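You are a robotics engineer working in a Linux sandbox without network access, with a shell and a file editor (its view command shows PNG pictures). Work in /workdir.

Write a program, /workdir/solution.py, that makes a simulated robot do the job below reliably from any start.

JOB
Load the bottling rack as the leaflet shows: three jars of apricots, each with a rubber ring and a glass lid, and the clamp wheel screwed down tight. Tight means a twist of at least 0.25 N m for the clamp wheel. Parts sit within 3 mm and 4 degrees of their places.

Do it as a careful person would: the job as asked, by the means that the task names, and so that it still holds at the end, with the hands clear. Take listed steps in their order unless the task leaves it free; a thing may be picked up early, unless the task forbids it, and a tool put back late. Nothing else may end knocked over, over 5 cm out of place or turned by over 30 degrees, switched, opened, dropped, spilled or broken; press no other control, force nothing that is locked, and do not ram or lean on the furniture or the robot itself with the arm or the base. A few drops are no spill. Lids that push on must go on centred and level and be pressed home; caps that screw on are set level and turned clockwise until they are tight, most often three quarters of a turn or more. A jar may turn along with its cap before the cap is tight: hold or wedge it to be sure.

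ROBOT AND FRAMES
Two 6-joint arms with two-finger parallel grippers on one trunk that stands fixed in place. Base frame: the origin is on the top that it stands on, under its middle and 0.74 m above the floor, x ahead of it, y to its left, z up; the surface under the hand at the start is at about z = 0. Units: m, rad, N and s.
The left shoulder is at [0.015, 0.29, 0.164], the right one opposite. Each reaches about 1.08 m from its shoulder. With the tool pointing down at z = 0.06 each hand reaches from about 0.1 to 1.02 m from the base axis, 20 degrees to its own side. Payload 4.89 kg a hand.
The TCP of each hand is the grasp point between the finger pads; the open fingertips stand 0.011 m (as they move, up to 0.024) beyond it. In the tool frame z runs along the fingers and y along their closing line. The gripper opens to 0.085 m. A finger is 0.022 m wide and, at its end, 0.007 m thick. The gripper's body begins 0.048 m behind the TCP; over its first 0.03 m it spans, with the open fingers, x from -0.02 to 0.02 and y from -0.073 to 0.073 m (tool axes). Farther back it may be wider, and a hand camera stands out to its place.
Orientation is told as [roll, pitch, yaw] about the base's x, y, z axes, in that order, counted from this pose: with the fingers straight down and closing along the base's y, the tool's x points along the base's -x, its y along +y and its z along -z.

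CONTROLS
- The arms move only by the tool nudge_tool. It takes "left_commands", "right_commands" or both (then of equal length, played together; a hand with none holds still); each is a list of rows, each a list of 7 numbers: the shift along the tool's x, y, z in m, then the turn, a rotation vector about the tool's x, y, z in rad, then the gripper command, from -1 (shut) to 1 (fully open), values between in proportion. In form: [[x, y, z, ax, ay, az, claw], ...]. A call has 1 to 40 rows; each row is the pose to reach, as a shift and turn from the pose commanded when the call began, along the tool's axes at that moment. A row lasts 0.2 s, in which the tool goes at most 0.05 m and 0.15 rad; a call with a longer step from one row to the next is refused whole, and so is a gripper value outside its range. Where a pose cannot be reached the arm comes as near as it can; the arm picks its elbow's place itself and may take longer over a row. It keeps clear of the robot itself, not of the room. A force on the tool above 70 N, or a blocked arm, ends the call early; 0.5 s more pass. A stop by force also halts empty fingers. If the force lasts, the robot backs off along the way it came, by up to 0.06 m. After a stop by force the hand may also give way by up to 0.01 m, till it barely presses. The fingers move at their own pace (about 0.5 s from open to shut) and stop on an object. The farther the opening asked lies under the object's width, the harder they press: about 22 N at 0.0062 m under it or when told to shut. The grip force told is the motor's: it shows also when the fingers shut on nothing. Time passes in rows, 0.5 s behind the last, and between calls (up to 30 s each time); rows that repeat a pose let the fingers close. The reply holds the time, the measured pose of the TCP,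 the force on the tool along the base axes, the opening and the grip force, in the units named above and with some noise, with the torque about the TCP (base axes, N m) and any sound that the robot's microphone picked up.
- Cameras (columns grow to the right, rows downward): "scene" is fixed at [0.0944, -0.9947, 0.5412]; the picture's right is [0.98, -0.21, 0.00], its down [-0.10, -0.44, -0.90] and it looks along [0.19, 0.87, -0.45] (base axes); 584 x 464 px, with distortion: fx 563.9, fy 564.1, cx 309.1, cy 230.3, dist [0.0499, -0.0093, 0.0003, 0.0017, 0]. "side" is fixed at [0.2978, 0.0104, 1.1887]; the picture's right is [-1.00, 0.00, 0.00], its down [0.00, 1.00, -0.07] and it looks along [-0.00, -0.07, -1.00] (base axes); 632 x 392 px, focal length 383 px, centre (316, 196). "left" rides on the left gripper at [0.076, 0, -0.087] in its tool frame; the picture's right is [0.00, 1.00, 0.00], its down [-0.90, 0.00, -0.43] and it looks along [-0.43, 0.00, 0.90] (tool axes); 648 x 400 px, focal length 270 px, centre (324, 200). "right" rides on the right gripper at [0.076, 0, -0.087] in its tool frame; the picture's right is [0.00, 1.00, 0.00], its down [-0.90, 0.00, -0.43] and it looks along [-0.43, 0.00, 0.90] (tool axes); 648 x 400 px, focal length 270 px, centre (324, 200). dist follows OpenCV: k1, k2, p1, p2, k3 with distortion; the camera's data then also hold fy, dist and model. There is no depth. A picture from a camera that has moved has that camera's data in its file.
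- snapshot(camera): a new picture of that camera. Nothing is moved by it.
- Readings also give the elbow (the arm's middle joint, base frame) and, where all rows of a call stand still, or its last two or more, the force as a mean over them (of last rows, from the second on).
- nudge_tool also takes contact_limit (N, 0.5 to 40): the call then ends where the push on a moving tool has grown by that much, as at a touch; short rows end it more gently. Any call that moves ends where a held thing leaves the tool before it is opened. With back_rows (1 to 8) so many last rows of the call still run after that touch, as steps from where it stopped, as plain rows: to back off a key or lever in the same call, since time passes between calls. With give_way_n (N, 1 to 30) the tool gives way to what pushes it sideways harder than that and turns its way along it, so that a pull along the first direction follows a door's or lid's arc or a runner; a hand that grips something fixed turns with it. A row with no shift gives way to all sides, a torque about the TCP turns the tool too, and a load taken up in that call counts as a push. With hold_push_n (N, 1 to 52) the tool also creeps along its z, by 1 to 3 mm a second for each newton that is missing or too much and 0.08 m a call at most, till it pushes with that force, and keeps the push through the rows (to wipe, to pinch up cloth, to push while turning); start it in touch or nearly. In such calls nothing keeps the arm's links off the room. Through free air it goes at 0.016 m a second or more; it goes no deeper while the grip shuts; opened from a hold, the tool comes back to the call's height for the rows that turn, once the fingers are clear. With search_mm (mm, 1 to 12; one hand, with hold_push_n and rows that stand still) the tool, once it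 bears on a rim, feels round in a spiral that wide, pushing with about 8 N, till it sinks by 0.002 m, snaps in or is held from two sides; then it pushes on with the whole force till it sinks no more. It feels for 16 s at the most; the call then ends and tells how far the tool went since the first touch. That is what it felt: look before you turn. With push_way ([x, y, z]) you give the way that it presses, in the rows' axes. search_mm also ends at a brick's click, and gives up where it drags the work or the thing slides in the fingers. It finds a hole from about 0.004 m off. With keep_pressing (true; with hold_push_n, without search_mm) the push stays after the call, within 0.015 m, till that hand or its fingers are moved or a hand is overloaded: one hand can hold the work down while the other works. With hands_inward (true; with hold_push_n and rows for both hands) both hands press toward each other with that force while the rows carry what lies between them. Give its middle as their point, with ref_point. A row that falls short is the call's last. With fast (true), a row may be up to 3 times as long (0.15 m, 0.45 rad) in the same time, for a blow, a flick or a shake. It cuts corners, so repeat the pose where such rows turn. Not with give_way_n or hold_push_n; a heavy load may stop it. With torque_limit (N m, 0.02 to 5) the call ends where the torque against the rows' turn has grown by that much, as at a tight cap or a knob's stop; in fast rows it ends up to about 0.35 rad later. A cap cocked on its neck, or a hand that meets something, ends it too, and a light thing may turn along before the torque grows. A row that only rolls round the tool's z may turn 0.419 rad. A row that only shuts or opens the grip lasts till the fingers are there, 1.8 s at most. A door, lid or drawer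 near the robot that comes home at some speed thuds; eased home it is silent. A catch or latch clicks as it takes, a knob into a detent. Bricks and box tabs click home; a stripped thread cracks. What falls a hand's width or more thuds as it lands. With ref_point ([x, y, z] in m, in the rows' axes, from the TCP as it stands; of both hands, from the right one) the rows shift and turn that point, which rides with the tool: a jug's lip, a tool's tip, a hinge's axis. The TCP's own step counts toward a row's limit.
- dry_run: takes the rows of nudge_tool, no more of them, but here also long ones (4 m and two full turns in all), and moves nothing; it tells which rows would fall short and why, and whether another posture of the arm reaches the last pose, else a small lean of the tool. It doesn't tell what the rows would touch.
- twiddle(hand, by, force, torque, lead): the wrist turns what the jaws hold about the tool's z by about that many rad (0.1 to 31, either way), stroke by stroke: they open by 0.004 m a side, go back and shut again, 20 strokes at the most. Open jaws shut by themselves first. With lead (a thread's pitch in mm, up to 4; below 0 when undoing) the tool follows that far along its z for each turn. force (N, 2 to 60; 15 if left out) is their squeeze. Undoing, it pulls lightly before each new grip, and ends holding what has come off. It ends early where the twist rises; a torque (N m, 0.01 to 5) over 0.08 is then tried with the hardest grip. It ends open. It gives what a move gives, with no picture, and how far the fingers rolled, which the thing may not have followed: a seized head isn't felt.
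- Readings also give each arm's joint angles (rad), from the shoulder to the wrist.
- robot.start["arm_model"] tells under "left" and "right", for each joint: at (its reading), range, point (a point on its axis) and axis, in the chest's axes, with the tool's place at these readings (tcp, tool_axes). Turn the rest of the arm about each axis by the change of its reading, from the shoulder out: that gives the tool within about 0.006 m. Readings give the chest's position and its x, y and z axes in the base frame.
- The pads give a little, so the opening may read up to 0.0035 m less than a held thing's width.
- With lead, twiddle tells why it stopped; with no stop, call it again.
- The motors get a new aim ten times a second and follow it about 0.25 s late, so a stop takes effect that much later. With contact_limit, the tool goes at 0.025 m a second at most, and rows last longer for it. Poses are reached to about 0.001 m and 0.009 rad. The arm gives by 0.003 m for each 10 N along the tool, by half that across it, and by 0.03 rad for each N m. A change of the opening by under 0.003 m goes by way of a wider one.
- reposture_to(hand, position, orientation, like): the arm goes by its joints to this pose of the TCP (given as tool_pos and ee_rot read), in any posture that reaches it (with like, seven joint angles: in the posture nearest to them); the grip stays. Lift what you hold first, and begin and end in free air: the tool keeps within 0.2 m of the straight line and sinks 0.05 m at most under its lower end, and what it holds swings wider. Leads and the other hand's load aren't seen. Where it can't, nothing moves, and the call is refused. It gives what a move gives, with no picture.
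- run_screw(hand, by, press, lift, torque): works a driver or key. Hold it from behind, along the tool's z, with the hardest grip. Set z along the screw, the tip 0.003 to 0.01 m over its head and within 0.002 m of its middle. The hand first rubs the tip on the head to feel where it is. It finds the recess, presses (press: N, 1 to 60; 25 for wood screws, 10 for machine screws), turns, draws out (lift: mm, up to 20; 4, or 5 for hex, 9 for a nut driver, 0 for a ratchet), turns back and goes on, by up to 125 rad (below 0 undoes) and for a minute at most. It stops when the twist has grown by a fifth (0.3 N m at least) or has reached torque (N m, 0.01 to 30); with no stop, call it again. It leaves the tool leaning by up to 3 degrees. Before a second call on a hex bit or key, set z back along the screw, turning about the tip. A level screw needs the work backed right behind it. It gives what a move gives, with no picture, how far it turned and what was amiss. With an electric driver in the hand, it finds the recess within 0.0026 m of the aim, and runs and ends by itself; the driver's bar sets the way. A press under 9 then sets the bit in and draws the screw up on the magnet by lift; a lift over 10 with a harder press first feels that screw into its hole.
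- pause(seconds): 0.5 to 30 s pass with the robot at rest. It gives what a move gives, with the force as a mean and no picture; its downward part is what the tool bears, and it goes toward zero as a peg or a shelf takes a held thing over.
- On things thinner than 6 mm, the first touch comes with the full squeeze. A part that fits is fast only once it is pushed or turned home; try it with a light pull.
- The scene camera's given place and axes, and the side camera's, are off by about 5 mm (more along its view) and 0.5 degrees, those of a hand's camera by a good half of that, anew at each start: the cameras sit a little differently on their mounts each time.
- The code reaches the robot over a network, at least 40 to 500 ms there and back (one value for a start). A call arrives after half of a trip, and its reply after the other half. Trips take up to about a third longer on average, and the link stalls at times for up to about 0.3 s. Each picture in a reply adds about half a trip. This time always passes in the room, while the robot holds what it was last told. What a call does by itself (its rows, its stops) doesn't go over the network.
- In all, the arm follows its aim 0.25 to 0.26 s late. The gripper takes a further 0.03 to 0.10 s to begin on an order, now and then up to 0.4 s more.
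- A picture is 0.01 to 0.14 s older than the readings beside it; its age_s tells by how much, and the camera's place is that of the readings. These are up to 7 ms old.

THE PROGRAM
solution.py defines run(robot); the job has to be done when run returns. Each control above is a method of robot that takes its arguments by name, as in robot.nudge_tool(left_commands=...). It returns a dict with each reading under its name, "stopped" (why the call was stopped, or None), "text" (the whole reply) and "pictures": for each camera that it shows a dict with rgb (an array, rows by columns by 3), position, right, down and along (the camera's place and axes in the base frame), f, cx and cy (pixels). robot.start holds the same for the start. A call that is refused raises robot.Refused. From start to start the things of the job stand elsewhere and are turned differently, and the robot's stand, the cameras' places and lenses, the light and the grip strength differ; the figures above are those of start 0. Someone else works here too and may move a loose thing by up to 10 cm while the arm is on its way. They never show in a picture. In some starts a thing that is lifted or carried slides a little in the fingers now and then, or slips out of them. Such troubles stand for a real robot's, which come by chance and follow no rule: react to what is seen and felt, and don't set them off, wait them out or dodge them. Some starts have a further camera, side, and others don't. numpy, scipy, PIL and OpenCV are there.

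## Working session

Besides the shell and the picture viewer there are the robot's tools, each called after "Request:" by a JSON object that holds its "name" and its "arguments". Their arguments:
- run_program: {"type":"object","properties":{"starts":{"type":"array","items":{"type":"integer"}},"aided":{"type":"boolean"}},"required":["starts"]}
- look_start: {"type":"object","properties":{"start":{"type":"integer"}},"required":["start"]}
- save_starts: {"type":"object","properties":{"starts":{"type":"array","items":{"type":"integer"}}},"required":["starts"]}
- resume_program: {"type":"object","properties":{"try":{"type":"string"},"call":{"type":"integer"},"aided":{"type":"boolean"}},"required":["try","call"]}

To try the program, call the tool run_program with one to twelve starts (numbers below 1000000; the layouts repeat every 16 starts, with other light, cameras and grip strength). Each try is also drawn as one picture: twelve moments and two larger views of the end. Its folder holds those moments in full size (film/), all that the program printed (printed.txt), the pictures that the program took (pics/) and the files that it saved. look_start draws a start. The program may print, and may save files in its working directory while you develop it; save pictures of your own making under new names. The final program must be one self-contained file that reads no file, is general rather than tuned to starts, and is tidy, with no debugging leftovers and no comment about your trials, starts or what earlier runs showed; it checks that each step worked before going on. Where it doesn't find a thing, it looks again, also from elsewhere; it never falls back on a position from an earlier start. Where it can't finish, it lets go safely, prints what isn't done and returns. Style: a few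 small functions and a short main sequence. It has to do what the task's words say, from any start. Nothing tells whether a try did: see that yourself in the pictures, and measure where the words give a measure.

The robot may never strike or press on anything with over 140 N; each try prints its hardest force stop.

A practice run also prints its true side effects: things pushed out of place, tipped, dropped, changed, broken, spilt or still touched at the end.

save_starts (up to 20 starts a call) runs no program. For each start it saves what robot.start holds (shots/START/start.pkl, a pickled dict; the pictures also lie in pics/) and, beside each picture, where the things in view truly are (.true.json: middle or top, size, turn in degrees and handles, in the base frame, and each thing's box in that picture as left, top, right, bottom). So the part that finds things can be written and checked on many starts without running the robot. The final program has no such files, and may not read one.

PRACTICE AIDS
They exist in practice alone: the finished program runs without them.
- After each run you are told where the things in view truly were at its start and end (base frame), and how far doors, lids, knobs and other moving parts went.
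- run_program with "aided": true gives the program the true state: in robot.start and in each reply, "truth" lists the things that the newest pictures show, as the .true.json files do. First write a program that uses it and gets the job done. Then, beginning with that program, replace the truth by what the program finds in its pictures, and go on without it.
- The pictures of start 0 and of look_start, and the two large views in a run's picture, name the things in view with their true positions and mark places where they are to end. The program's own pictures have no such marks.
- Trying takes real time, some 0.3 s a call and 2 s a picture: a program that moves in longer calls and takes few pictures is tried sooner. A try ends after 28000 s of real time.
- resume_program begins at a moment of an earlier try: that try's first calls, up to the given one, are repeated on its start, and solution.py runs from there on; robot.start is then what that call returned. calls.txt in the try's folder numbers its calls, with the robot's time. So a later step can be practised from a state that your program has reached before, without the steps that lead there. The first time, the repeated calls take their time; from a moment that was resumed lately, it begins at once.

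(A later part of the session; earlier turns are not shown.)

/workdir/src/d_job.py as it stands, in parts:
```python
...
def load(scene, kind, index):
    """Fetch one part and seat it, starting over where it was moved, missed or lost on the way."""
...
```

```bash
cd /workdir && cat src/d_job.py
```

```text
# ---------------------------------------------------------------- what is where

COUNT = {"jar": 3, "ring": 3, "lid": 3, "wheel": 1}
SEAT = {"jar": 0.006, "ring": 0.066, "lid": 0.069, "wheel": 0.0877}  # Height of a part's foot once it is set down.
TABLE = 0.68, 0.83  # How far the table goes ahead and to either side.
# Hand poses to look from, as x, y, yaw and pitch for the left arm; the right arm mirrors them.
LOOKOUTS = ([(0.45, 0.1, 0, 0.25), (0.26, 0.08, 0, 0.3)],
            [(0.48, 0.45, 0, 0.2), (0.34, 0.45, 0, 0.55), (0.17, 0.7, 1.2, 0.55)])
NOWHERE = frame([9, 9, 0])


class Stuck(Exception):
    """The job can't be carried on."""


class Scene:
    """The arms, the stand, the loose parts, the places on the ring rest and how high each socket is filled."""

    def __init__(self, robot):
        self.arms = [Arm(robot, "left"), Arm(robot, "right")]
        self.stand, self.loose, self.rail, self.filled = None, [], [], [SOCKET_TOP] * 3
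        self.barred = []  # Tool poses that the arms didn't get to after all.

    def parts(self, kind):
        return [pose for other, pose in self.loose if other == kind]

    def forget(self, pose):
        self.loose = [(kind, other) for kind, other in self.loose if apart(pose, other) > 0.035]

    def bars(self, tool):
        return any(apart(tool, other) < 0.01 and np.allclose(tool, other, atol=0.4) for other in self.barred)

    def make_room(self, arm):
        """Send the other arm out of the way."""
        for other in self.arms:
            if other is not arm:
                other.park()

    def note_stand(self, view):
        """Take the stand's rough place from a picture, where it wasn't known or has been moved."""
        for pose in spot(view, "stand")[:1]:
            if self.stand is None:
                self.stand = pose
            elif 0.01 < apart(pose, self.stand) < 0.15:
                self.stand = moved_to(self.stand, pose)

    def note(self, view):
        """Bring what is known up to date with a picture taken by an empty hand."""
        if max(self.filled) == SOCKET_TOP:
            self.note_stand(view)
        for index, top in enumerate(self.filled):
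            if top > SOCKET_TOP:
                view.hide(socket_of(self.stand, index), SOCKET_RIM, top)
        self.loose = [(kind, pose) for kind, pose in self.loose if not view.shows_table(pose)]
        for kind in COUNT:
            for pose in spot(view, kind):
                on_table = pose[0, 3] < TABLE[0] and abs(pose[1, 3]) < TABLE[1]
                if on_table and (self.stand is None or apart(pose, self.stand) > 0.06):
                    self.forget(pose)
                    self.loose.append((kind, pose))
                    if pose[2, 3] > 0:
                        self.rail = [other for other in self.rail if apart(pose, other) > 0.04] + [pose]

    def seat(self, kind, index):
        """Where a part is to be set down: over one of the sockets, or on the rod."""
        return raised(self.stand if kind == "wheel" else socket_of(self.stand, index), SEAT[kind])

    def posts(self, place=NOWHERE):
        """Upright posts that stand for everything but the part at this place."""
        things = [(pose, RADIUS[kind], pose[2, 3] + HEIGHT[kind]) for kind, pose in self.loose if kind != "wheel"]
        for pose in self.parts("wheel"):
            things += [(pose, RADIUS["wheel"], 0.004), (pose, 0.02, HEIGHT["wheel"])]
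        things += [(socket_of(self.stand, k), RADIUS["jar"], top) for k, top in enumerate(self.filled)]
        things += [(self.stand, 0.005, ROD_TOP)]
        things = [thing for thing in things if apart(thing[0], place) > 0.025]
        things += [(self.stand, RADIUS["stand"], HEIGHT["stand"]), (np.eye(4), 0.07, 1)]
        for pose in self.rail:
            things += [(pose, 0.045, REST_TOP)]
            things += [(pose @ frame([x, 0, 0]), 0.009, RAIL_TOP) for x in (-0.04, -0.025, 0.025, 0.04)]
        things += [(frame(arm.base), radius, top) for arm in self.arms for radius, top in ((0.075, 0.1), (0.06, 0.24))]
        return np.array([[*pose[:2, 3], radius, top] for pose, radius, top in things])


def survey(scene, satisfied):
    """Look over the table from one place after another, until what is wanted has been seen."""
    for lookouts in LOOKOUTS:
        for arm in sorted(scene.arms, key=lambda arm: arm.parked):
            for x, y, yaw, pitch in lookouts:
                if satisfied():
                    return True
                scene.make_room(arm)
                goal = tool_pose([x, arm.side * y, 0.34], arm.side * yaw, pitch)
                if arm.reaches(arm.route(goal)):
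                    arm.travel(goal)
                    scene.note(arm.look())
    return satisfied()


def calibrate(scene, arm):
    """Learn how this arm's camera sits, and just where the stand is, by viewing the stand from four sides."""
    for _ in range(4):
        scene.make_room(arm)
        heading, views = arm.heading(*arm.polar(tool_pose(scene.stand[:3, 3], 0))[:2]), []
        for twist, height, pitch in ((0, 0.24, 0.44), (-1.5, 0.14, 0), (0, 0.15, -0.3), (1.5, 0.14, 0)):
            position = scene.stand[:3, 3] + (0.02 + 0.2 * pitch) * unit(heading + twist) + [0, 0, height]
            goal = arm.within_reach(tool_pose(position, heading + twist, pitch))
            if arm.reaches(arm.route(goal)):
                arm.travel(goal)
                views.append(arm.look())
                scene.note(views[-1])
        if len(views) >= 3:
            mount, stand, agreed = fit_mount(views, arm.mount, fit_stand(views[-1], scene.stand))
            if agreed > 0.5:
                arm.mount, scene.stand = mount, stand
                return
    raise Stuck(f"the {arm.name} camera gives no clear view of the stand")


# ---------------------------------------------------------------- planning

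WIDTH = {"jar": 0.054, "ring": 0.054, "lid": 0.054, "wheel": 0.036}
GRIP = {"jar": 0, "ring": 0.049, "lid": 0.04, "wheel": 0}  # The opening asked for, to hold a part.
TIPS = {"jar": 0.026, "ring": -0.0035, "lid": 0.003, "wheel": 0.018}  # Height of the fingertips over the part's foot.
SPARE = 0.016  # Extra opening around a part.
OVERHEAD, ABOVE = 0.115, 0.127  # A height that clears everything on the table, and one to measure a part from.
PITCHES = (0, 0.2, 0.35, 0.5, 0.65, 0.8, 0.95)  # How far the hand may lean to get at a part.


def grasp_of(kind, part, pitch):
    """The tool's pose in the frame of a part that it holds, leaning about the line between the fingers."""
    floor = REST_TOP + 0.0035 if part[2, 3] > REST_TOP else -0.001 if kind == "ring" else 0.0005
    lowest = floor + 0.011 * np.sin(pitch) - part[2, 3]
    shift = -0.006 if kind == "ring" and lowest > 0 else 0  # Then only a corner of each pad gets down to the ring.
    return backed(tool_pose([shift, 0, max(TIPS[kind], lowest)], 0, pitch), fingertip(WIDTH[kind]))


def options(scene, arm, kind, place, grasp):
    """The tool poses, as (cost, pose), in which this arm has room to hold a part at this place."""
    posts, found = scene.posts(place), []
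    points = np.concatenate([hand_points(WIDTH[kind]), hand_points(WIDTH[kind] + SPARE)])
    for yaw in np.arange(24) * np.pi / 12:
        tool = turned(place, yaw) @ grasp
        distance, _, height, twist, pitch = arm.polar(tool)
        forearm = height + WRIST * np.cos(pitch) + 0.1 * np.sin(pitch) * np.cos(twist)  # Height of its lower end.
        if NEAREST < distance < FARTHEST and abs(twist) < MOST_TWIST and forearm > 0.14:
            shoulder = np.linalg.norm((arm.shoulder(tool) - place[:3, 3])[:, :2], axis=1).min() - 0.085 - RADIUS[kind]
            gap = min(clearance(carry(tool, points), posts), shoulder)
            if gap > 0.003 and not scene.bars(tool):
                found.append((0.15 * abs(twist) + 40 * max(0, 0.02 - gap) + 0.5 * distance + 0.2 * arm.parked, tool))
    return found


def first_in_reach(scene, choices):
    """Of (cost, arm, tool pose, ...) the cheapest that its arm can really get to, without the cost."""
    for _, arm, tool, *more in sorted(choices, key=lambda choice: choice[0])[:16]:
        scene.make_room(arm)
        if arm.reaches(arm.route(tool)):
            return arm, tool, *more
    return None


def plan_pick(scene, kind, index):
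    """Arm, tool pose and grasp for a loose part: upright where possible, and best with the seat in that arm's reach."""
    for pitch in PITCHES:
        choices = []
        for arm, part in product(scene.arms, scene.parts(kind)):
            grasp = grasp_of(kind, part, pitch)
            onward = min((cost for cost, _ in options(scene, arm, kind, scene.seat(kind, index), grasp)), default=5)
            choices += [(cost + onward, arm, tool, grasp) for cost, tool in options(scene, arm, kind, part, grasp)]
        plan = first_in_reach(scene, choices)
        if plan:
            return plan
    return None


# ---------------------------------------------------------------- handling

# How high over its seat a part stands when it bears on the rim, and from how high it is let down with care.
RIM = {"jar": 0.014, "ring": 0.008, "lid": 0.005, "wheel": 0.011}
HOVER = {"jar": 0.027, "ring": 0.012, "lid": 0.012, "wheel": 0.024}
TIGHT = 0.25  # The least twist for the wheel (N m).


def holds(arm, kind):
    """Whether the fingers are told to grip this kind of part, and stand as far apart as it is wide."""
    return arm.opening == GRIP[kind] and abs(arm.read("grip_width") - WIDTH[kind]) < 0.0025


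def lifted(tool, height):
    """The tool pose raised so that its TCP is at this height."""
    return raised(tool, max(0, height - tool[2, 3]))


def let_go(arm, kind):
    """Open just enough, and rise clear of the part."""
    arm.grip(WIDTH[kind] + SPARE)
    arm.move([raised(arm.aim, 0.02), lifted(raised(arm.aim, 0.06), ABOVE)], step=0.02)
    arm.grip(OPEN)


def put_down(arm):
    """Go straight down until the held part bears."""
    arm.move([raised(arm.aim, -arm.aim[2, 3])], step=0.004, contact_limit=4)


def look_around(scene, arm):
    """Rise, and see what lies where now."""
    arm.move([lifted(arm.aim, 0.25)])
    scene.note(arm.look())


def sight(scene, arm, kind, expected):
    """Measure a loose part from just above. Gives its pose and how well its outline agrees."""
    view = arm.look()
    scene.forget(expected)
    scene.note(view)
    guess = min(scene.parts(kind), key=lambda pose: apart(pose, expected), default=NOWHERE)
    return fit_loose(view, kind, moved_to(expected, guess) if apart(guess, expected) < 0.025 else expected)


def seize(scene, arm, kind, part, tool):
    """Go down around a part and, if it still lies there, grip it. Tells whether it is held."""
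    arm.opening = WIDTH[kind] + SPARE
    arm.settle(lifted(tool, ABOVE))
    if not arm.move([tool], step=0.005, contact_limit=4):
        scene.barred.append(tool)
        return False
    arm.settle(tool)
    again, agreed = fit(arm.look(), kind, part, LEVEL)
    if agreed > 0.3 and apart(again, part) < 0.003:
        arm.grip(GRIP[kind])
    return holds(arm, kind)


def lift_off(scene, arm, kind, part, tool):
    """Raise the gripped part, drawing it away from an arm's base that it stands close to. Gives the grasp."""
    scene.forget(part)
    held = np.linalg.inv(arm.pose) @ part
    held[1, 3] = 0
    away = min(((part[:3, 3] - other.base) * [1, 1, 0] for other in scene.arms), key=np.linalg.norm)
    away *= max(0, (0.115 + RADIUS[kind]) / np.linalg.norm(away) - 1)
    arm.move([raised(tool, 0.004), frame(away) @ raised(tool, 0.03)], step=0.01)
    return np.linalg.inv(held)


def pick(scene, kind, index):
    """Grip a loose part and lift it. Gives the arm and its grasp, or None where the part wasn't as expected."""
    plan = plan_pick(scene, kind, index)
    if not plan:
        scene.loose = [(other, pose) for other, pose in scene.loose if other != kind]
        survey(scene, lambda: plan_pick(scene, kind, index))
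        return None
    arm, tool, grasp = plan
    arm.opening = OPEN
    arm.travel(lifted(tool, ABOVE))
    part, agreed = sight(scene, arm, kind, tool @ np.linalg.inv(grasp))
    if tilt(part) > 0.01:
        set_right(scene, kind, part)
        return None
    tool = part @ grasp
    if agreed < 0.35 or clearance(carry(tool, hand_points(WIDTH[kind] + SPARE)), scene.posts(part)) < 0.001:
        return None
    if seize(scene, arm, kind, part, tool):
        return arm, lift_off(scene, arm, kind, part, tool)
    let_go(arm, kind)
    scene.note(arm.look())
    return None


def find_seat(scene, view, kind, index):
    """Where the part has to go, measured on what it is to sit on; None where that isn't seen."""
    stand, agreed = fit(view, "stand", scene.stand, TURNING if kind == "jar" else LEVEL)
    if agreed > 0.25:
        scene.stand = between(scene.stand, stand, agreed if apart(stand, scene.stand) < 0.003 else 1)
    if kind in ("jar", "wheel"):  # The wheel hides most of the stand.
        return scene.seat(kind, index) if agreed > 0.25 or kind == "wheel" else None
    under = "jar" if kind == "ring" else "ring"
    pose, agreed = fit(view, under, scene.seat(under, index), LEVEL)
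    return moved_to(scene.seat(kind, index), pose) if agreed > 0.4 else None


def lower(arm, kind, tool):
    """Bring the held part down until it bears, feeling for the way in if it stops short. Tells whether to let go."""
    arm.move([moved_to(arm.aim, tool), raised(tool, HOVER[kind] + 0.004)], step=0.02)
    arm.settle(raised(tool, HOVER[kind]))
    borne = not arm.move([raised(tool, -0.012)], step=0.002, contact_limit=8 if kind == "jar" else 4)
    if kind == "ring" or not holds(arm, kind):  # A ring jams on the neck when it is moved about.
        return True
    if arm.pose[2, 3] - tool[2, 3] > RIM[kind] / 2:
        arm.move([arm.aim], hold_push_n=10, search_mm=3, push_way=(-arm.aim[2, :3]).tolist())
    return borne and (-0.003 if kind == "wheel" else -1) < arm.pose[2, 3] - tool[2, 3] < RIM[kind] / 2


def bring(scene, arm, kind, index, grasp):
    """Carry the held part to where the camera sees its seat past it. Gives the hand's yaw, or None on a loss."""
    seat = scene.seat(kind, index)
    plan = holds(arm, kind) and first_in_reach(scene, [(cost + 0.2 * tool[:3, 0] @ seat[:3, 0], arm, tool)
                                                       for cost, tool in options(scene, arm, kind, seat, grasp)])
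    if not plan:
        return None
    yaw, pitch = yaw_pitch(plan[1])
    aside = frame((0.045 + 0.05 * pitch) * unit(yaw) + [0, 0, OVERHEAD + 0.005 - SEAT[kind]])
    if not arm.travel(arm.within_reach(aside @ plan[1])):
        arm.grip(GRIP[kind])
    return yaw if holds(arm, kind) else None


def place(scene, arm, kind, index, grasp):
    """Set the held part down on its seat, measuring both first. Gives the seat, or None where that didn't work."""
    for _ in range(4):
        yaw = bring(scene, arm, kind, index, grasp)
        if yaw is None:
            return None
        view = arm.look()
        held, agreed = fit_held(view, kind, arm.pose @ np.linalg.inv(grasp))
        if agreed > 0.3:
            grasp = np.linalg.inv(held) @ arm.pose
        elif kind in ("ring", "lid"):
            return None
        view.hide(held, RADIUS[kind] + 0.003, WALLS[kind][0][2])
        seat = find_seat(scene, view, kind, index)
        if seat is not None and lower(arm, kind, frame(seat[:3, 3], [0, 0, yaw]) @ grasp):
            return seat
        arm.move([raised(arm.aim, 0.02)], step=0.005)
        arm.move([lifted(arm.aim, 0.25)])
        scene.note_stand(arm.look())
    return None


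def astride(arm, place, yaw, opening):
    """The upright tool pose that has a fingertip on either side of this place."""
    poses = [backed(tool_pose(place[:3, 3], yaw + turn), fingertip(opening)) for turn in (0, np.pi)]
    return min(poses, key=lambda pose: abs(arm.polar(pose)[3]) + abs(arm.polar(pose) - arm.polar(arm.aim))[3])


def feel_top(arm, top, yaw):
    """Press both fingertips on a part's rim; gives how much higher they bear than they should."""
    tool, arm.opening = astride(arm, top, yaw, 0.046), 0.046
    arm.move([raised(tool, 0.045), raised(tool, 0.03)], step=0.02)
    arm.settle(raised(tool, 0.025))
    arm.move([raised(tool, -0.008)], step=0.002, contact_limit=6)
    excess = arm.pose[2, 3] - tool[2, 3]
    arm.move([raised(tool, 0.045)], step=0.02)
    return excess


def squeeze(arm, shoulder, yaw):
    """Close lightly on a jar's shoulder, which slides what lies on it into line with the jar."""
    tool, arm.opening = astride(arm, raised(shoulder, -0.006), yaw, WIDTH["jar"]), 0.08
    arm.move([raised(tool, 0.055)])
    if arm.move([tool], step=0.005, contact_limit=4):
        arm.settle(tool)
        arm.grip(WIDTH["jar"] - 0.001)
        arm.grip(0.08)
    arm.move([raised(tool, 0.055)], step=0.02)


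def press_home(arm, kind, seat):
    """Press on a part that was set down, and squeeze it into line where it is cocked. Tells whether it is there."""
    shoulder, outward = raised(seat, SEAT["ring"] - SEAT[kind]), np.arctan2(seat[1, 0], seat[0, 0])
    top = shoulder if kind == "jar" else raised(seat, HEIGHT[kind])
    cocked = kind == "ring"  # A ring is let go above its seat, and may have caught on the neck.
    for yaw in (yaw_pitch(arm.aim)[0], *(outward + slant for slant in (0.8, -0.8, 0, 0.8, -0.8))):
        if cocked:
            squeeze(arm, shoulder, yaw)
        excess = feel_top(arm, top, yaw)
        cocked = excess > 0.0015
        if not cocked:
            return excess > -0.002
    raise Stuck(f"a {kind} stays cocked")


def set_aside(scene, arm, kind, grasp):
    """Put a part that is still in the hand down on a free patch of table, to be gripped anew."""
    choices, posts = [], scene.posts()
    for x, y in product(np.arange(0.2, 0.39, 0.045), np.arange(-0.6, 0.61, 0.05)):
        patch = frame([x, y, 0])
        room = clearance(patch[None, :3, 3] - [0, 0, 1], posts) - RADIUS[kind]
        if room > 0.025:
            choices += [(cost + 3 * abs(y) - 20 * min(room, 0.07), arm, tool)
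                        for cost, tool in options(scene, arm, kind, patch, grasp) if backed(tool, WRIST)[0, 3] < 0.42]
    plan = first_in_reach(scene, choices)
    if not plan or arm.travel(lifted(plan[1], OVERHEAD)):
        put_down(arm)
        scene.loose.append((kind, moved_to(np.eye(4), arm.pose @ np.linalg.inv(grasp))))


def set_right(scene, kind, part):
    """Take a part that lies on its side or leans on something by its level diameter, and set it down level.

    A jar is stood up by tipping the hand nearly level, which needs the hand's camera on the side of the neck.
    """
    axis, middle = part[:3, 2], carry(part, np.array([0, 0, HEIGHT[kind] / 2]))
    downhill = np.arctan2(axis[1], axis[0])
    above = frame([*(middle + 0.005 * unit(downhill))[:2], RAIL_TOP + 0.004], [0, 0, downhill])
    tips = backed(tool_pose([0, 0, 0], 0), fingertip(WIDTH[kind]))
    plan = first_in_reach(scene, [(cost - 2 * tool[:3, 0] @ axis, arm, tool) for arm in scene.arms
                                  for cost, tool in options(scene, arm, kind, above, tips)
                                  if abs(tool[:3, 1] @ axis) < 0.05])
    if not plan:
        return
    arm, tool = plan
    level, arm.opening = raised(tool, middle[2] - above[2, 3]), WIDTH[kind] + SPARE
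    arm.travel(lifted(tool, OVERHEAD))
    arm.move([raised(level, -0.005 - 0.005 * tilt(part))], step=0.005, contact_limit=4)
    if arm.pose[2, 3] < level[2, 3]:
        arm.grip(GRIP[kind])
    if holds(arm, kind):
        scene.forget(above)
        arm.move([raised(level, 0.03)], step=0.01)
        set_aside(scene, arm, kind, grasp_of(kind, np.eye(4), 1.25 if tool[:3, 0] @ axis > 0.8 else 0))
    else:
        scene.barred.append(tool)
    let_go(arm, kind)
    look_around(scene, arm)


def load(scene, kind, index):
    """Fetch one part and seat it, starting over where it was moved, missed or lost on the way."""
    for _ in range(10):
        hold = pick(scene, kind, index)
        if not hold:
            continue
        arm, grasp = hold
        seat = place(scene, arm, kind, index, grasp)
        if seat is None and holds(arm, kind):
            set_aside(scene, arm, kind, grasp)
        let_go(arm, kind)
        if seat is not None and kind == "wheel":
            return
        if seat is not None and press_home(arm, kind, seat):
            scene.filled[index] = max(scene.filled[index], SEAT[kind] + HEIGHT[kind])
            return
        arm.opening = OPEN
        look_around(scene, arm)
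    raise Stuck(f"no {kind} could be fetched and seated")


def turn_tight(arm):
    """Turn the wheel on in small steps until the twist is well over what is asked. Gives the twist reached."""
    arm.grip(0)
    twist = 0
    for _ in range(24):
        arm.move([turned(arm.aim, 0.05), turned(arm.aim, 0.05)])
        twist = max(twist, arm.read("ft_torque")[2])
        if twist > 0.42:
            break
    arm.grip(WIDTH["wheel"] + SPARE)
    return twist


def screw_down(arm, tool):
    """Spin the wheel down the rod by half turns until it is tight. Gives how far it went down, and the twist."""
    for half_turns in range(16):
        arm.reply = arm.robot.twiddle(hand=arm.name, by=np.pi, force=20, torque=TIGHT, lead=THREAD * 1000)
        arm.aim, risen = arm.pose, arm.reply["stopped"]
        arm.move([raised(tool, arm.pose[2, 3] - tool[2, 3])])
        twist = turn_tight(arm) if risen else 0
        if twist > 1.2 * TIGHT:
            break
    return half_turns / 2 * THREAD, twist


def tighten(scene):
    """Screw the wheel down, and check that it is tight and has come all the way to the lids."""
    seat = scene.seat("wheel", 0)
    plan = first_in_reach(scene, [(cost, arm, tool) for arm in scene.arms
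                                  for cost, tool in options(scene, arm, "wheel", seat, grasp_of("wheel", seat, 0))])
    if not plan:
        raise Stuck("the wheel is out of reach")
    arm, tool = plan
    arm.travel(lifted(tool, LOW))
    wheel, agreed = fit(arm.look(), "wheel", seat, LEVEL)
    tool, arm.opening = moved_to(tool, wheel if agreed > 0.2 else seat), WIDTH["wheel"] + SPARE
    arm.move([lifted(tool, LOW)])
    if not arm.move([tool], step=0.005, contact_limit=4):
        raise Stuck("the wheel's knob can't be got at")
    sunk, twist = screw_down(arm, tool)
    let_go(arm, "wheel")
    if twist < TIGHT or SEAT["wheel"] - sunk > SEAT["lid"] + HEIGHT["lid"] + 0.002:
        raise Stuck("the wheel didn't come down tight on the lids")
    print(f"The rack is loaded, and the wheel is tight at {twist:.2f} N m.")


# ---------------------------------------------------------------- the job

def prepare(scene):
    """Find the stand and the parts, and calibrate both hand cameras."""
    for arm in scene.arms:
        arm.move([lifted(arm.aim, HIGH)])
    survey(scene, lambda: scene.stand is not None and all(len(scene.parts(kind)) >= COUNT[kind] for kind in COUNT))
    if scene.stand is None:
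        raise Stuck("the stand is nowhere to be seen")
    for arm in sorted(scene.arms, key=lambda arm: arm.parked):
        calibrate(scene, arm)


def withdraw(arm):
    """Set down whatever is still held, and lift the hand clear."""
    if any(holds(arm, kind) for kind in COUNT):
        put_down(arm)
        arm.grip(OPEN)
    arm.move([lifted(arm.aim, HIGH)])


def run(robot):
    """All the jars, then the rings, the lids and the wheel, as the leaflet has them."""
    scene = Scene(robot)
    steps = [(kind, index) for kind, count in COUNT.items() for index in range(count)]
    try:
        prepare(scene)
        while steps:
            load(scene, *steps[0])
            steps.pop(0)
        tighten(scene)
    except (Stuck, robot.Refused) as reason:
        undone = [f"{kind} {index + 1}" for kind, index in steps] + ["tightening the wheel"]
        print(f"Stopped: {reason}. Not done: {', '.join(undone)}.")
    for arm in scene.arms:
        withdraw(arm)
```

```bash
cd /workdir && ls runs | tail -20; ls runs/027_start116 | head -20; ls runs/027_start116/pics | wc -l; sed -n 215,310p runs/027_start116/calls.txt | cut -c1-170
```

```text
026_start107
026_start108
026_start109
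026_start110
026_start111
027_start112
027_start113
027_start114
027_start115
027_start116
027_start117
027_start118
027_start119
027_start120
027_start121
027_start122
027_start123
028_start116
029_start116
030_start116
calls.txt
film
film.png
pics
printed.txt
solution.py
290
215 463.0 s nudge_tool
216 464.3 s nudge_tool
217 465.5 s nudge_tool
218 466.8 s nudge_tool
219 467.2 s snapshot
220 469.1 s nudge_tool
221 470.9 s nudge_tool
222 471.4 s dry_run
223 474.8 s nudge_tool
224 476.3 s nudge_tool
225 478.0 s nudge_tool
226 479.9 s nudge_tool
227 481.6 s nudge_tool
228 482.8 s nudge_tool
229 483.2 s snapshot
230 489.3 s nudge_tool
231 494.4 s nudge_tool
232 497.7 s nudge_tool
233 498.1 s dry_run
234 503.1 s nudge_tool
235 508.2 s nudge_tool
236 513.1 s nudge_tool
237 513.5 s snapshot
238 515.6 s nudge_tool
239 516.9 s nudge_tool
240 518.1 s nudge_tool
241 519.4 s nudge_tool
242 524.3 s nudge_tool
243 525.6 s nudge_tool
244 526.8 s nudge_tool
245 527.2 s snapshot
246 529.1 s nudge_tool
247 531.0 s nudge_tool
248 532.1 s dry_run
249 536.4 s nudge_tool
250 541.5 s nudge_tool
251 543.5 s nudge_tool
252 545.2 s nudge_tool
253 547.7 s nudge_tool
254 549.4 s nudge_tool
255 551.4 s nudge_tool
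256 551.8 s snapshot
257 557.7 s nudge_tool
258 562.8 s nudge_tool
259 566.1 s nudge_tool
260 566.5 s dry_run
261 571.5 s nudge_tool
262 576.6 s nudge_tool
263 579.3 s nudge_tool
264 579.6 s snapshot
265 581.8 s nudge_tool
266 586.9 s nudge_tool
267 588.4 s nudge_tool
268 589.6 s nudge_tool
269 590.0 s snapshot
270 591.4 s nudge_tool
271 593.3 s nudge_tool
272 593.7 s dry_run
273 598.6 s nudge_tool
274 599.0 s snapshot
275 601.5 s nudge_tool
276 602.8 s nudge_tool
277 604.7 s nudge_tool
278 606.4 s nudge_tool
279 608.5 s nudge_tool
280 610.2 s nudge_tool
281 611.4 s nudge_tool
282 614.7 s nudge_tool
283 616.0 s nudge_tool
284 617.2 s nudge_tool
285 618.5 s nudge_tool
286 620.2 s nudge_tool
287 621.8 s nudge_tool
288 623.5 s nudge_tool
289 625.0 s nudge_tool
290 626.2 s nudge_tool
291 630.4 s nudge_tool
292 632.1 s nudge_tool
293 632.9 s dry_run
294 637.9 s nudge_tool
295 639.4 s nudge_tool
296 639.8 s snapshot
297 641.2 s dry_run
298 644.3 s nudge_tool
299 644.7 s snapshot
300 651.2 s nudge_tool
301 656.2 s nudge_tool
302 658.5 s nudge_tool
303 658.9 s dry_run
304 664.0 s nudge_tool
305 668.8 s nudge_tool
306 669.2 s snapshot
307 671.2 s dry_run
308 674.3 s nudge_tool
309 674.6 s snapshot
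310 676.6 s dry_run
```

```bash
cd /workdir && ls dev; cat dev/wrap.py; cat dev/drop.py; cat dev/seq.py; cat dev/sp.py
```

```text
M.pkl
all_scene.png
all_side.png
an5.py
base.py
build.sh
cal1.py
cal2.py
cal3.py
col.py
crop.py
drop.py
ex1.py
ex2.py
ex3.py
ex4.py
ex5.py
ex6.py
ex7.py
ex8.py
final_a.py
geo.pkl
l1.png
l2.png
layout.py
layouts.png
m.png
m2.png
mos.py
mot.py
pl.py
reach.py
seq.py
showlog.py
sl.py
sp.py
sum.sh
t1.py
t10.py
t11.py
t12.py
t13.py
t14.py
t15.py
t16.py
t17.py
t2.py
t3.py
t4.py
t5.py
t6.py
t7.py
t8.py
t9.py
vis0.py
vt.py
wrap.py


# ======== development wrapper
import pickle, sys, traceback
_LOG, _NOW = [], dict(t=0, truth=None, looks=0, step='')
_N={'jar':'jar of apricots','ring':'rubber ring','lid':'glass lid','wheel':'clamp wheel','stand':'iron jar stand'}
_out=open('trace.txt','w')
def _say(*a): print(f"{_NOW['t']:5.0f}",*a,file=_out,flush=True)
def _mm(a): return ' '.join(f'{x*1000:.1f}' for x in a)
def _look(self):
    s=self.robot.snapshot(camera=self.name); _NOW['truth']=s.get('truth'); _NOW['t']=s.get('time_s',_NOW['t'])
    p=s['pictures'][self.name]
    _LOG.append(dict(hand=self.name,tag=sys._getframe(1).f_code.co_name,step=_NOW['step'],pose=self.pose,w=self.read('grip_width'),mount=self.mount,truth=s.get('truth'),t=_NOW['t'],fits=[],
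        pic={k:(cv2.imencode('.png',v)[1] if k=='rgb' else v) for k,v in p.items()}))
    return View(p,self.pose,self.mount,self.read('grip_width'))
Arm.look=_look
_fit=fit
def fit(view,kind,guess,slack,*a):
    pose,q=_fit(view,kind,guess,slack,*a); who=sys._getframe(1).f_code.co_name
    if who not in('fit_stand','<listcomp>','fit_mount') and not(who=='fit_loose' and slack is not LEVEL) and not (who=='fit_held'):
        _LOG[-1]['fits'].append(dict(who=who,kind=kind,guess=guess,pose=pose,q=q,slack=slack))
        e=''
        T=[t for t in (_NOW['truth'] or []) if t['name']==_N[kind]]
        if T:
            c=carry(pose,np.array([0,0,.05 if kind=='stand' else HEIGHT[kind]/2])); t=min(T,key=lambda t:np.linalg.norm(t['centre']-c))
            e=f"| err {_mm(c-t['centre'])} ttilt {t['tilt']}"
        _say(f"  [{len(_LOG)-1}] {who} {kind} q {q:.2f} at {_mm(pose[:3,3])} d {_mm((np.linalg.inv(guess)@pose)[:3,3])} tilt {np.degrees(tilt(pose)):.1f} {e}")
    return pose,q
_move=Arm.move
def _m(self,poses,step=0.04,**o):
    ok=_move(self,poses,step,**o); _NOW['t']=self.reply['time_s']; who=sys._getframe(1).f_code.co_name
    snd=[l for l in self.reply['text'].split('\n') if not l.startswith(('left','right','chest','time','stopped','stops so far','hardest press'))]
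    miss=np.linalg.norm((self.pose-poses[-1])[:3,3])
    if not ok or snd or 'search_mm' in o or miss>.0025 or (who=='lower' and o) or (who=='turn_tight'):
        _say(f"  move {who} {self.name} at {_mm(self.pose[:3,3])} off {_mm((self.pose-poses[-1])[:3,3])} F {self.read('wrist_force')} Tz {self.read('ft_torque')[2]} w {self.read('grip_width')}",(self.reply['stopped'] or '').split('): ')[-1][:40],snd or '')
    return ok
Arm.move=_m
_reaches=Arm.reaches
def _r(self,poses):
    t=self.robot.dry_run(**self.commands(poses)); ok="every row is in reach" in t
    if not ok: _say('  dry',self.name,np.round(self.polar(poses[-1]),2),len(poses),t['text'].split('(',1)[-1][:75].replace('\n',' '))
    return ok
Arm.reaches=_r
def _traced(name,show):
    f=globals()[name]
    def g(*a,**k):
        if name=='load': _NOW['step']=f'{a[1]} {a[2]}'; _say('==',_NOW['step'])
        r=f(*a,**k); s=show(a,r)
        if s: _say(name,s)
        return r
    globals()[name]=g
_traced('load',lambda a,r:'')
_traced('plan_pick',lambda a,r:r and f"{r[0].name} {np.round(r[0].polar(r[1]),2)} at {_mm(r[1][:3,3])}" or 'NONE')
_traced('pick',lambda a,r:r and f"held {_mm(np.linalg.inv(r[1])[:3,3])} w {r[0].read('grip_width')}" or 'FAILED')
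_traced('lower',lambda a,r:f"{r} {_mm((a[0].pose-a[2])[:3,3])}")
_traced('fit_loose',lambda a,r:tilt(r[0])>.01 and f"FALLEN q {r[1]:.2f} tilt {np.degrees(tilt(r[0])):.0f} axis {np.round(r[0][:2,2],2)}")
_traced('fit_held',lambda a,r:f"[{len(_LOG)-1}] q {r[1]:.2f} d {_mm((np.linalg.inv(a[2])@r[0])[:3,3])} tilt {np.degrees(tilt(r[0])):.1f}")
_traced('first_in_reach',lambda a,r:sys._getframe(2).f_code.co_name in('set_right','set_aside') and f"{sys._getframe(2).f_code.co_name} of {len(a[1])}: "+(r and f"{r[0].name} {np.round(r[0].polar(r[1]),2)} at {_mm(r[1][:3,3])}" or 'NONE'))
_traced('set_right',lambda a,r:'done')
_traced('set_aside',lambda a,r:'done')
_traced('place',lambda a,r:'' if r is not None else 'FAILED')
_traced('squeeze',lambda a,r:'done')
_traced('feel_top',lambda a,r:f'{r*1000:.1f}')
_traced('survey',lambda a,r:str([(k,(p[:3,3]*1000).round().astype(int).tolist()) for k,p in a[0].loose]))
_traced('fit_mount',lambda a,r:f"{len(a[0])} views q {r[2]:.2f} stand {_mm(r[1][:2,3])} mount {_mm((np.linalg.inv(a[1])@r[0])[:3,3])}")
_run=run
def run(robot):
    try: _run(robot)
    finally: pickle.dump(_LOG,open('log.pkl','wb'))


# ======== drop test: opens the fingers once per part, somewhere along the carry
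import random
_DONE=set(); _travel=Arm.travel; _RNG=random.Random()
def _t(self,goal):
    kind=_NOW['step'].split(' ')[0]
    if sys._getframe(1).f_code.co_name!='place' or _NOW['step'] in _DONE or kind not in DROP or len([d for d in _DONE if d.startswith(kind)])>=MOST.get(kind,3): return _travel(self,goal)
    _DONE.add(_NOW['step']); poses=self.route(goal); rows=[]
    for start,g in zip([self.aim]+poses,poses):
        ch=np.linalg.inv(start)@g; n=1+int(max(np.linalg.norm(ch[:3,3])/.04,np.linalg.norm(turn_of(ch))/.14)); rows+=[between(start,g,(k+1)/n) for k in range(n)]
    k=int(_RNG.uniform(*DROP[kind])*(len(rows)+.99)); rows+=rows[-1:]*3
    if k>30:
        if not _move(self,rows[:k-8]): return False
        rows=rows[k-8:]; k=8
    c=self.commands(rows[:k+3]); R=c[self.name+'_commands']
    for r in R[k:]: r[6]=1.0
    self.reply=self.robot.nudge_tool(**c); self.aim=self.pose; at=self.pose[:3,3]
    self.opening=OPEN; _move(self,[lifted(self.aim,.2)]); self.robot.pause(seconds=2)
    T=self.robot.snapshot(camera=self.name)['truth']+self.robot.snapshot(camera='scene')['truth']; T=[t for t in T if t['name']==_N[kind] and not(t['tilt']%180==0 and abs(t['centre'][2]-SEAT[kind]-HEIGHT[kind]/2)<.002)]
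    t=min(T,key=lambda t:np.linalg.norm(np.array(t['centre'][:2])-at[:2]),default=None)
    _say('DROP',_NOW['step'],f'row {k}/{len(rows)-3} at',_mm(at),'->',t and (_mm(t['centre']),'tilt',t['tilt'],'from stand',round(1000*np.hypot(*(np.array(t['centre'][:2])-_SC[0].stand[:2,3])))))
    return False
Arm.travel=_t
_mount=load; _SC=[None]
def load(scene,kind,index):
    if kind in SKIP: return
    _SC[0]=scene; _RNG.seed(int(scene.arms[0].robot.start['left_tool_pos'][0]*1e4+scene.arms[0].robot.start['pictures']['left']['rgb'].sum())*31+len(kind)*7+index+ord(kind[0]))
    try: _mount(scene,kind,index); _say('RESULT',kind,index,'ok')
    except Stuck as e:
        _say('RESULT',kind,index,'STUCK',e)
        raise
def tighten(scene): pass
_survey=survey; _NS=[0]
def survey(scene,s):
    _NS[0]+=1
    if _NS[0]>5: raise Stuck('enough')
    return _survey(scene,s)
# sequence of the program's own pictures in a clean run: TCP height and place, from each picture's camera data
import sys,glob,json,os,numpy as np
for d in sorted(glob.glob(f'/workdir/runs/{sys.argv[1]}*')):
    out=[]
    for f in sorted(glob.glob(d+'/pics/*.json')):
        n=os.path.basename(f)[:-5]
        if n.startswith('000') or not n.endswith(('left','right')): continue
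        j=json.load(open(f)); R=np.transpose([j['right'],j['down'],j['along']])
        M=np.transpose([[0,1,0],[-.9,0,-.43],[-.43,0,.9]]); T=R@np.linalg.inv(M)
        p=np.array(j['position'])-T@[.076,0,-.087]
        out.append((n,p))
    if len(sys.argv)>2:
        for n,p in out[:int(sys.argv[2])]: print(n,np.round(p,3))
    else:
        lows=[i for i,(n,p) in enumerate(out) if p[2]<.07]
        print(os.path.basename(d),'grips',len(lows),'| high looks after first grip:',[n for n,p in out[lows[0]:] if p[2]>.22])
# show saved pictures of a run: sp.py run name...
import sys,cv2,numpy as np
ims=[]
for n in sys.argv[2:]:
    im=cv2.imread(f'/workdir/runs/{sys.argv[1]}/pics/{n}.png'); cv2.putText(im,n,(5,20),0,.6,(0,255,255),2); ims.append(im)
if len(ims)%2 and len(ims)>1: ims.append(ims[0]*0)
cv2.imwrite('/tmp/o.png',ims[0] if len(ims)==1 else np.vstack([np.hstack(ims[k:k+2]) for k in range(0,len(ims),2)]))
```

```bash
cd /workdir && python - <<'E'
import glob,json,os,numpy as np
from scipy.spatial.transform import Rotation as R
d='runs/027_start116'
for f in sorted(glob.glob(d+'/pics/*.json')):
    n=os.path.basename(f)[:-5]
    if not n.endswith(('left','right')): continue
    j=json.load(open(f)); Rm=np.transpose([j['right'],j['down'],j['along']])
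    M=np.transpose([[0,1,0],[-.9,0,-.43],[-.43,0,.9]]); T=Rm@np.linalg.inv(M)
    p=np.array(j['position'])-T@[.076,0,-.087]
    e=R.from_matrix(T*[-1,1,-1]).as_euler('xyz')
    if int(n[:3])<62: print(n,np.round(p,3),np.round(e,2), j.get('time_s',''))
E
grep -n snapshot runs/027_start116/calls.txt | sed -n 1,50p | tr '\n' ' '; cat runs/027_start116/printed.txt
```

```text
000_left [0.512 0.23  0.341] [-0. -0. -0.] 
000_right [ 0.543 -0.144  0.335] [-0. -0. -0.] 
010_left [0.452 0.098 0.341] [0.   0.25 0.  ] 
014_left [0.257 0.08  0.34 ] [-0.   0.3 -0. ] 
018_left [0.306 0.017 0.241] [ 0.    0.44 -0.73] 
023_left [0.214 0.071 0.14 ] [ 0.   -0.   -2.24] 
027_left [0.206 0.096 0.147] [-0.   -0.31 -0.9 ] 
031_left [0.234 0.154 0.142] [ 0.   -0.01  0.76] 
035_left [0.311 0.082 0.241] [ 0.    0.44 -0.6 ] 
039_left [0.216 0.125 0.141] [ 0.  -0.  -2.1] 
043_left [0.205 0.103 0.15 ] [ 0.   -0.3  -0.76] 
048_left [0.239 0.161 0.139] [-0.  -0.   0.9] 
060_right [0.273 0.237 0.241] [-0.    0.44  1.06] 
8:8 17.7 s snapshot 11:11 22.7 s snapshot 14:14 27.8 s snapshot 17:17 33.9 s snapshot 20:20 40.2 s snapshot 23:23 47.0 s snapshot 26:26 54.5 s snapshot 29:29 61.0 s snapshot 32:32 67.4 s snapshot 36:36 76.4 s snapshot 44:44 104.5 s snapshot 47:47 110.6 s snapshot 50:50 116.8 s snapshot 53:53 123.0 s snapshot 57:57 133.4 s snapshot 61:61 142.0 s snapshot 71:71 157.1 s snapshot 74:74 162.0 s snapshot 78:78 170.8 s snapshot 83:83 180.5 s snapshot 100:100 212.5 s snapshot 108:108 225.8 s snapshot 113:113 234.3 s snapshot 130:130 267.1 s snapshot 134:134 275.7 s snapshot 139:139 283.7 s snapshot 153:153 311.4 s snapshot 157:157 320.0 s snapshot 162:162 329.2 s snapshot 189:189 393.4 s snapshot 193:193 401.8 s snapshot 204:204 425.6 s snapshot 212:212 453.8 s snapshot 219:219 467.2 s snapshot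 229:229 483.2 s snapshot 237:237 513.5 s snapshot 245:245 527.2 s snapshot 256:256 551.8 s snapshot 264:264 579.6 s snapshot 269:269 590.0 s snapshot 274:274 599.0 s snapshot 296:296 639.8 s snapshot 299:299 644.7 s snapshot 306:306 669.2 s snapshot 309:309 674.6 s snapshot 312:312 681.4 s snapshot 315:315 686.3 s snapshot 318:318 692.3 s snapshot 323:323 706.3 s snapshot 326:326 710.9 s snapshot Stopped: no ring could be fetched and seated. Not done: ring 3, lid 1, lid 2, lid 3, wheel 1, tightening the wheel.
```

View /workdir/runs/027_start116/film.png

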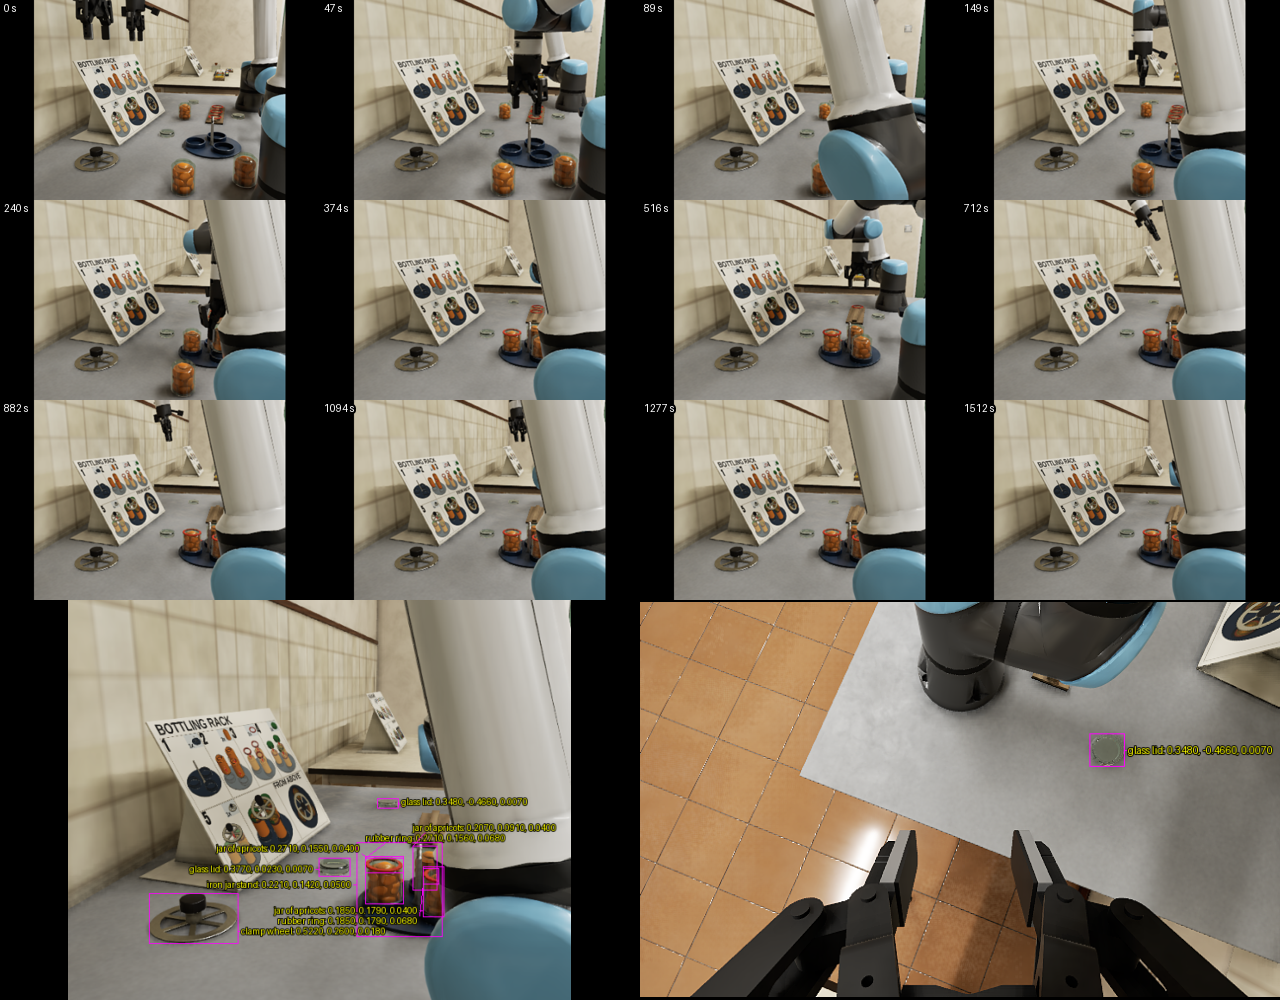

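```bash
cd /workdir && python - <<'E'
import glob,json,os,numpy as np
from scipy.spatial.transform import Rotation as R
d='runs/027_start116'
calls=[l.split() for l in open(d+'/calls.txt') if 'snapshot' in l]
k=0
for f in sorted(glob.glob(d+'/pics/*.json'),key=lambda f:int(os.path.basename(f).split('_')[0])):
    n=os.path.basename(f)[:-5]
    if n.startswith('000') or not n.endswith(('left','right')): continue
    j=json.load(open(f)); Rm=np.transpose([j['right'],j['down'],j['along']])
    M=np.transpose([[0,1,0],[-.9,0,-.43],[-.43,0,.9]]); T=Rm@np.linalg.inv(M)
    p=np.array(j['position'])-T@[.076,0,-.087]
    e=R.from_matrix(T*[-1,1,-1]).as_euler('xyz')
    if 26<k<46: print(calls[k][0],calls[k][1],n,np.round(p,3),np.round(e,2))
    k+=1
E
cat runs/028_start116/printed.txt | cut -c1-300 | head -30; echo ----; cat runs/030_start116/printed.txt | cut -c1-300| head -30; cat runs/030_start116/solution.py | head -20
```

```text
157 320.0 192_right [ 0.221 -0.176  0.034] [0.  0.  1.3]
162 329.2 197_right [0.315 0.177 0.135] [ 0.   -0.01  0.52]
189 393.4 227_left [ 0.221 -0.258  0.127] [ 0.    0.   -1.27]
193 401.8 232_left [ 0.219 -0.261  0.034] [ 0.    0.   -1.27]
204 425.6 244_left [ 0.289 -0.051  0.251] [-0.    0.   -0.79]
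212 453.8 253_right [ 0.287 -0.051  0.126] [-0.    0.    0.79]
219 467.2 261_right [ 0.29  -0.049  0.019] [-0.    0.    0.78]
229 483.2 271_right [0.237 0.09  0.25 ] [-0.    0.01  1.51]
237 513.5 280_left [ 0.212 -0.345  0.129] [ 0.   -0.01 -1.08]
245 527.2 289_left [ 0.217 -0.346  0.034] [ 0.   -0.   -1.07]
256 551.8 301_left [ 0.291 -0.052  0.251] [-0.   -0.   -0.78]
264 579.6 310_right [ 0.289 -0.053  0.124] [-0.    0.    0.78]
269 590.0 315_right [ 0.289 -0.053  0.019] [-0.    0.    0.78]
274 599.0 320_right [0.164 0.218 0.141] [-0.01  0.01  2.09]
296 639.8 343_right [ 0.451 -0.098  0.34 ] [ 0.    0.25 -0.  ]
299 644.7 347_right [ 0.26  -0.077  0.339] [-0.01  0.29 -0.01]
306 669.2 354_left [0.448 0.099 0.341] [-0.    0.24 -0.  ]
309 674.6 357_left [0.262 0.08  0.343] [-0.01  0.31 -0.  ]
312 681.4 361_left [0.481 0.45  0.343] [0.01 0.2  0.  ]
The rack is loaded, and the wheel is tight at 0.46 N m.
----
['taken']
['time_s: 638.6']
def run(robot):
    print([l for l in robot.start['text'].split('\n') if not l.startswith(('chest', 'left_', 'right_j', 'right_e'))])
    r = robot.pause(seconds=0.5)
    print([l for l in r['text'].split('\n') if not l.startswith(('chest', 'left_', 'right_'))])
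```

```bash
cd /workdir && python - <<'E'
L=[l.split() for l in open('runs/027_start116/calls.txt') if l[0].isdigit()]
prev=0; out=[]
for l in L:
    t=float(l[1]); d=t-prev; prev=t
    out.append((int(l[0]),l[3][0],d))
line=''
for n,c,d in out:
    if n<292: continue
    line+= f'{d:.1f} ' if c=='n' else ('| ' if c=='s' else f'd ')
    if c=='s': 
        if line.count('|')==10: print(n,line); line=''
print(line)
E
head -3 runs/027_start116/calls.txt
```

```text
329 1.7 d 5.0 1.5 | d 3.1 | 6.5 5.0 2.3 d 5.1 4.8 | d 3.1 | d 4.4 | d 2.7 | d 4.1 | 5.7 d 5.1 2.4 | d 2.6 | d 4.3 | 
366 d 5.1 1.9 | d 3.1 | 6.2 5.1 2.2 d 5.0 5.1 | d 3.1 | d 4.5 | d 2.7 | d 4.3 | 5.9 d 5.0 2.5 | d 2.6 | d 4.1 | 
404 d 5.1 1.9 | d 3.1 | 6.3 5.1 2.2 d 5.0 5.2 1.3 | d 3.1 | d 4.4 | d 2.7 | d 4.1 | 5.8 d 5.1 2.4 | d 2.6 | d 3.9 | 
441 d 5.2 1.9 | d 3.1 | 6.7 5.1 2.2 d 5.1 4.7 | d 3.1 | d 4.5 | d 2.7 | d 3.9 | 6.2 d 5.2 2.4 | d 2.7 | d 4.1 | 
479 d 5.1 1.8 | d 3.0 | 6.8 5.2 2.3 d 5.0 5.1 1.3 | d 3.1 | d 4.4 | d 2.7 | d 4.0 | 6.0 d 5.0 2.5 | d 2.7 | d 4.1 | 
516 d 5.3 1.8 | d 3.1 | 6.7 5.1 2.3 d 5.1 4.9 | d 3.1 | d 4.5 | d 2.7 | d 4.1 | 5.9 d 5.1 2.5 | d 2.7 | d 4.1 | 
553 d 5.0 1.9 | d 3.1 | 6.7 5.1 2.2 d 5.1 4.8 | d 3.1 | d 4.5 | d 2.7 | d 4.1 | 5.8 d 5.1 2.5 | d 2.7 | d 4.0 | 
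590 d 5.1 1.8 | d 3.1 | 6.6 5.1 2.3 d 5.1 5.1 | d 3.0 | d 4.2 | d 2.7 | d 4.1 | 5.6 d 5.1 2.4 | d 2.7 | d 3.8 | 
627 d 5.1 1.8 | d 3.1 | 6.1 5.1 2.3 d 5.1 4.9 | d 3.1 | d 4.5 | d 2.6 | d 4.3 | 5.7 d 5.1 2.5 | d 2.7 | d 3.9 | 
664 d 5.2 1.9 | d 3.1 | 6.3 5.0 2.3 d 5.0 4.9 | d 3.1 | d 4.5 | d 2.7 | d 4.3 | 5.5 d 5.1 2.5 | d 2.7 | d 4.3 | 
2.7 1.2 
1 1.1 s nudge_tool
2 2.4 s nudge_tool
3 7.5 s nudge_tool
```

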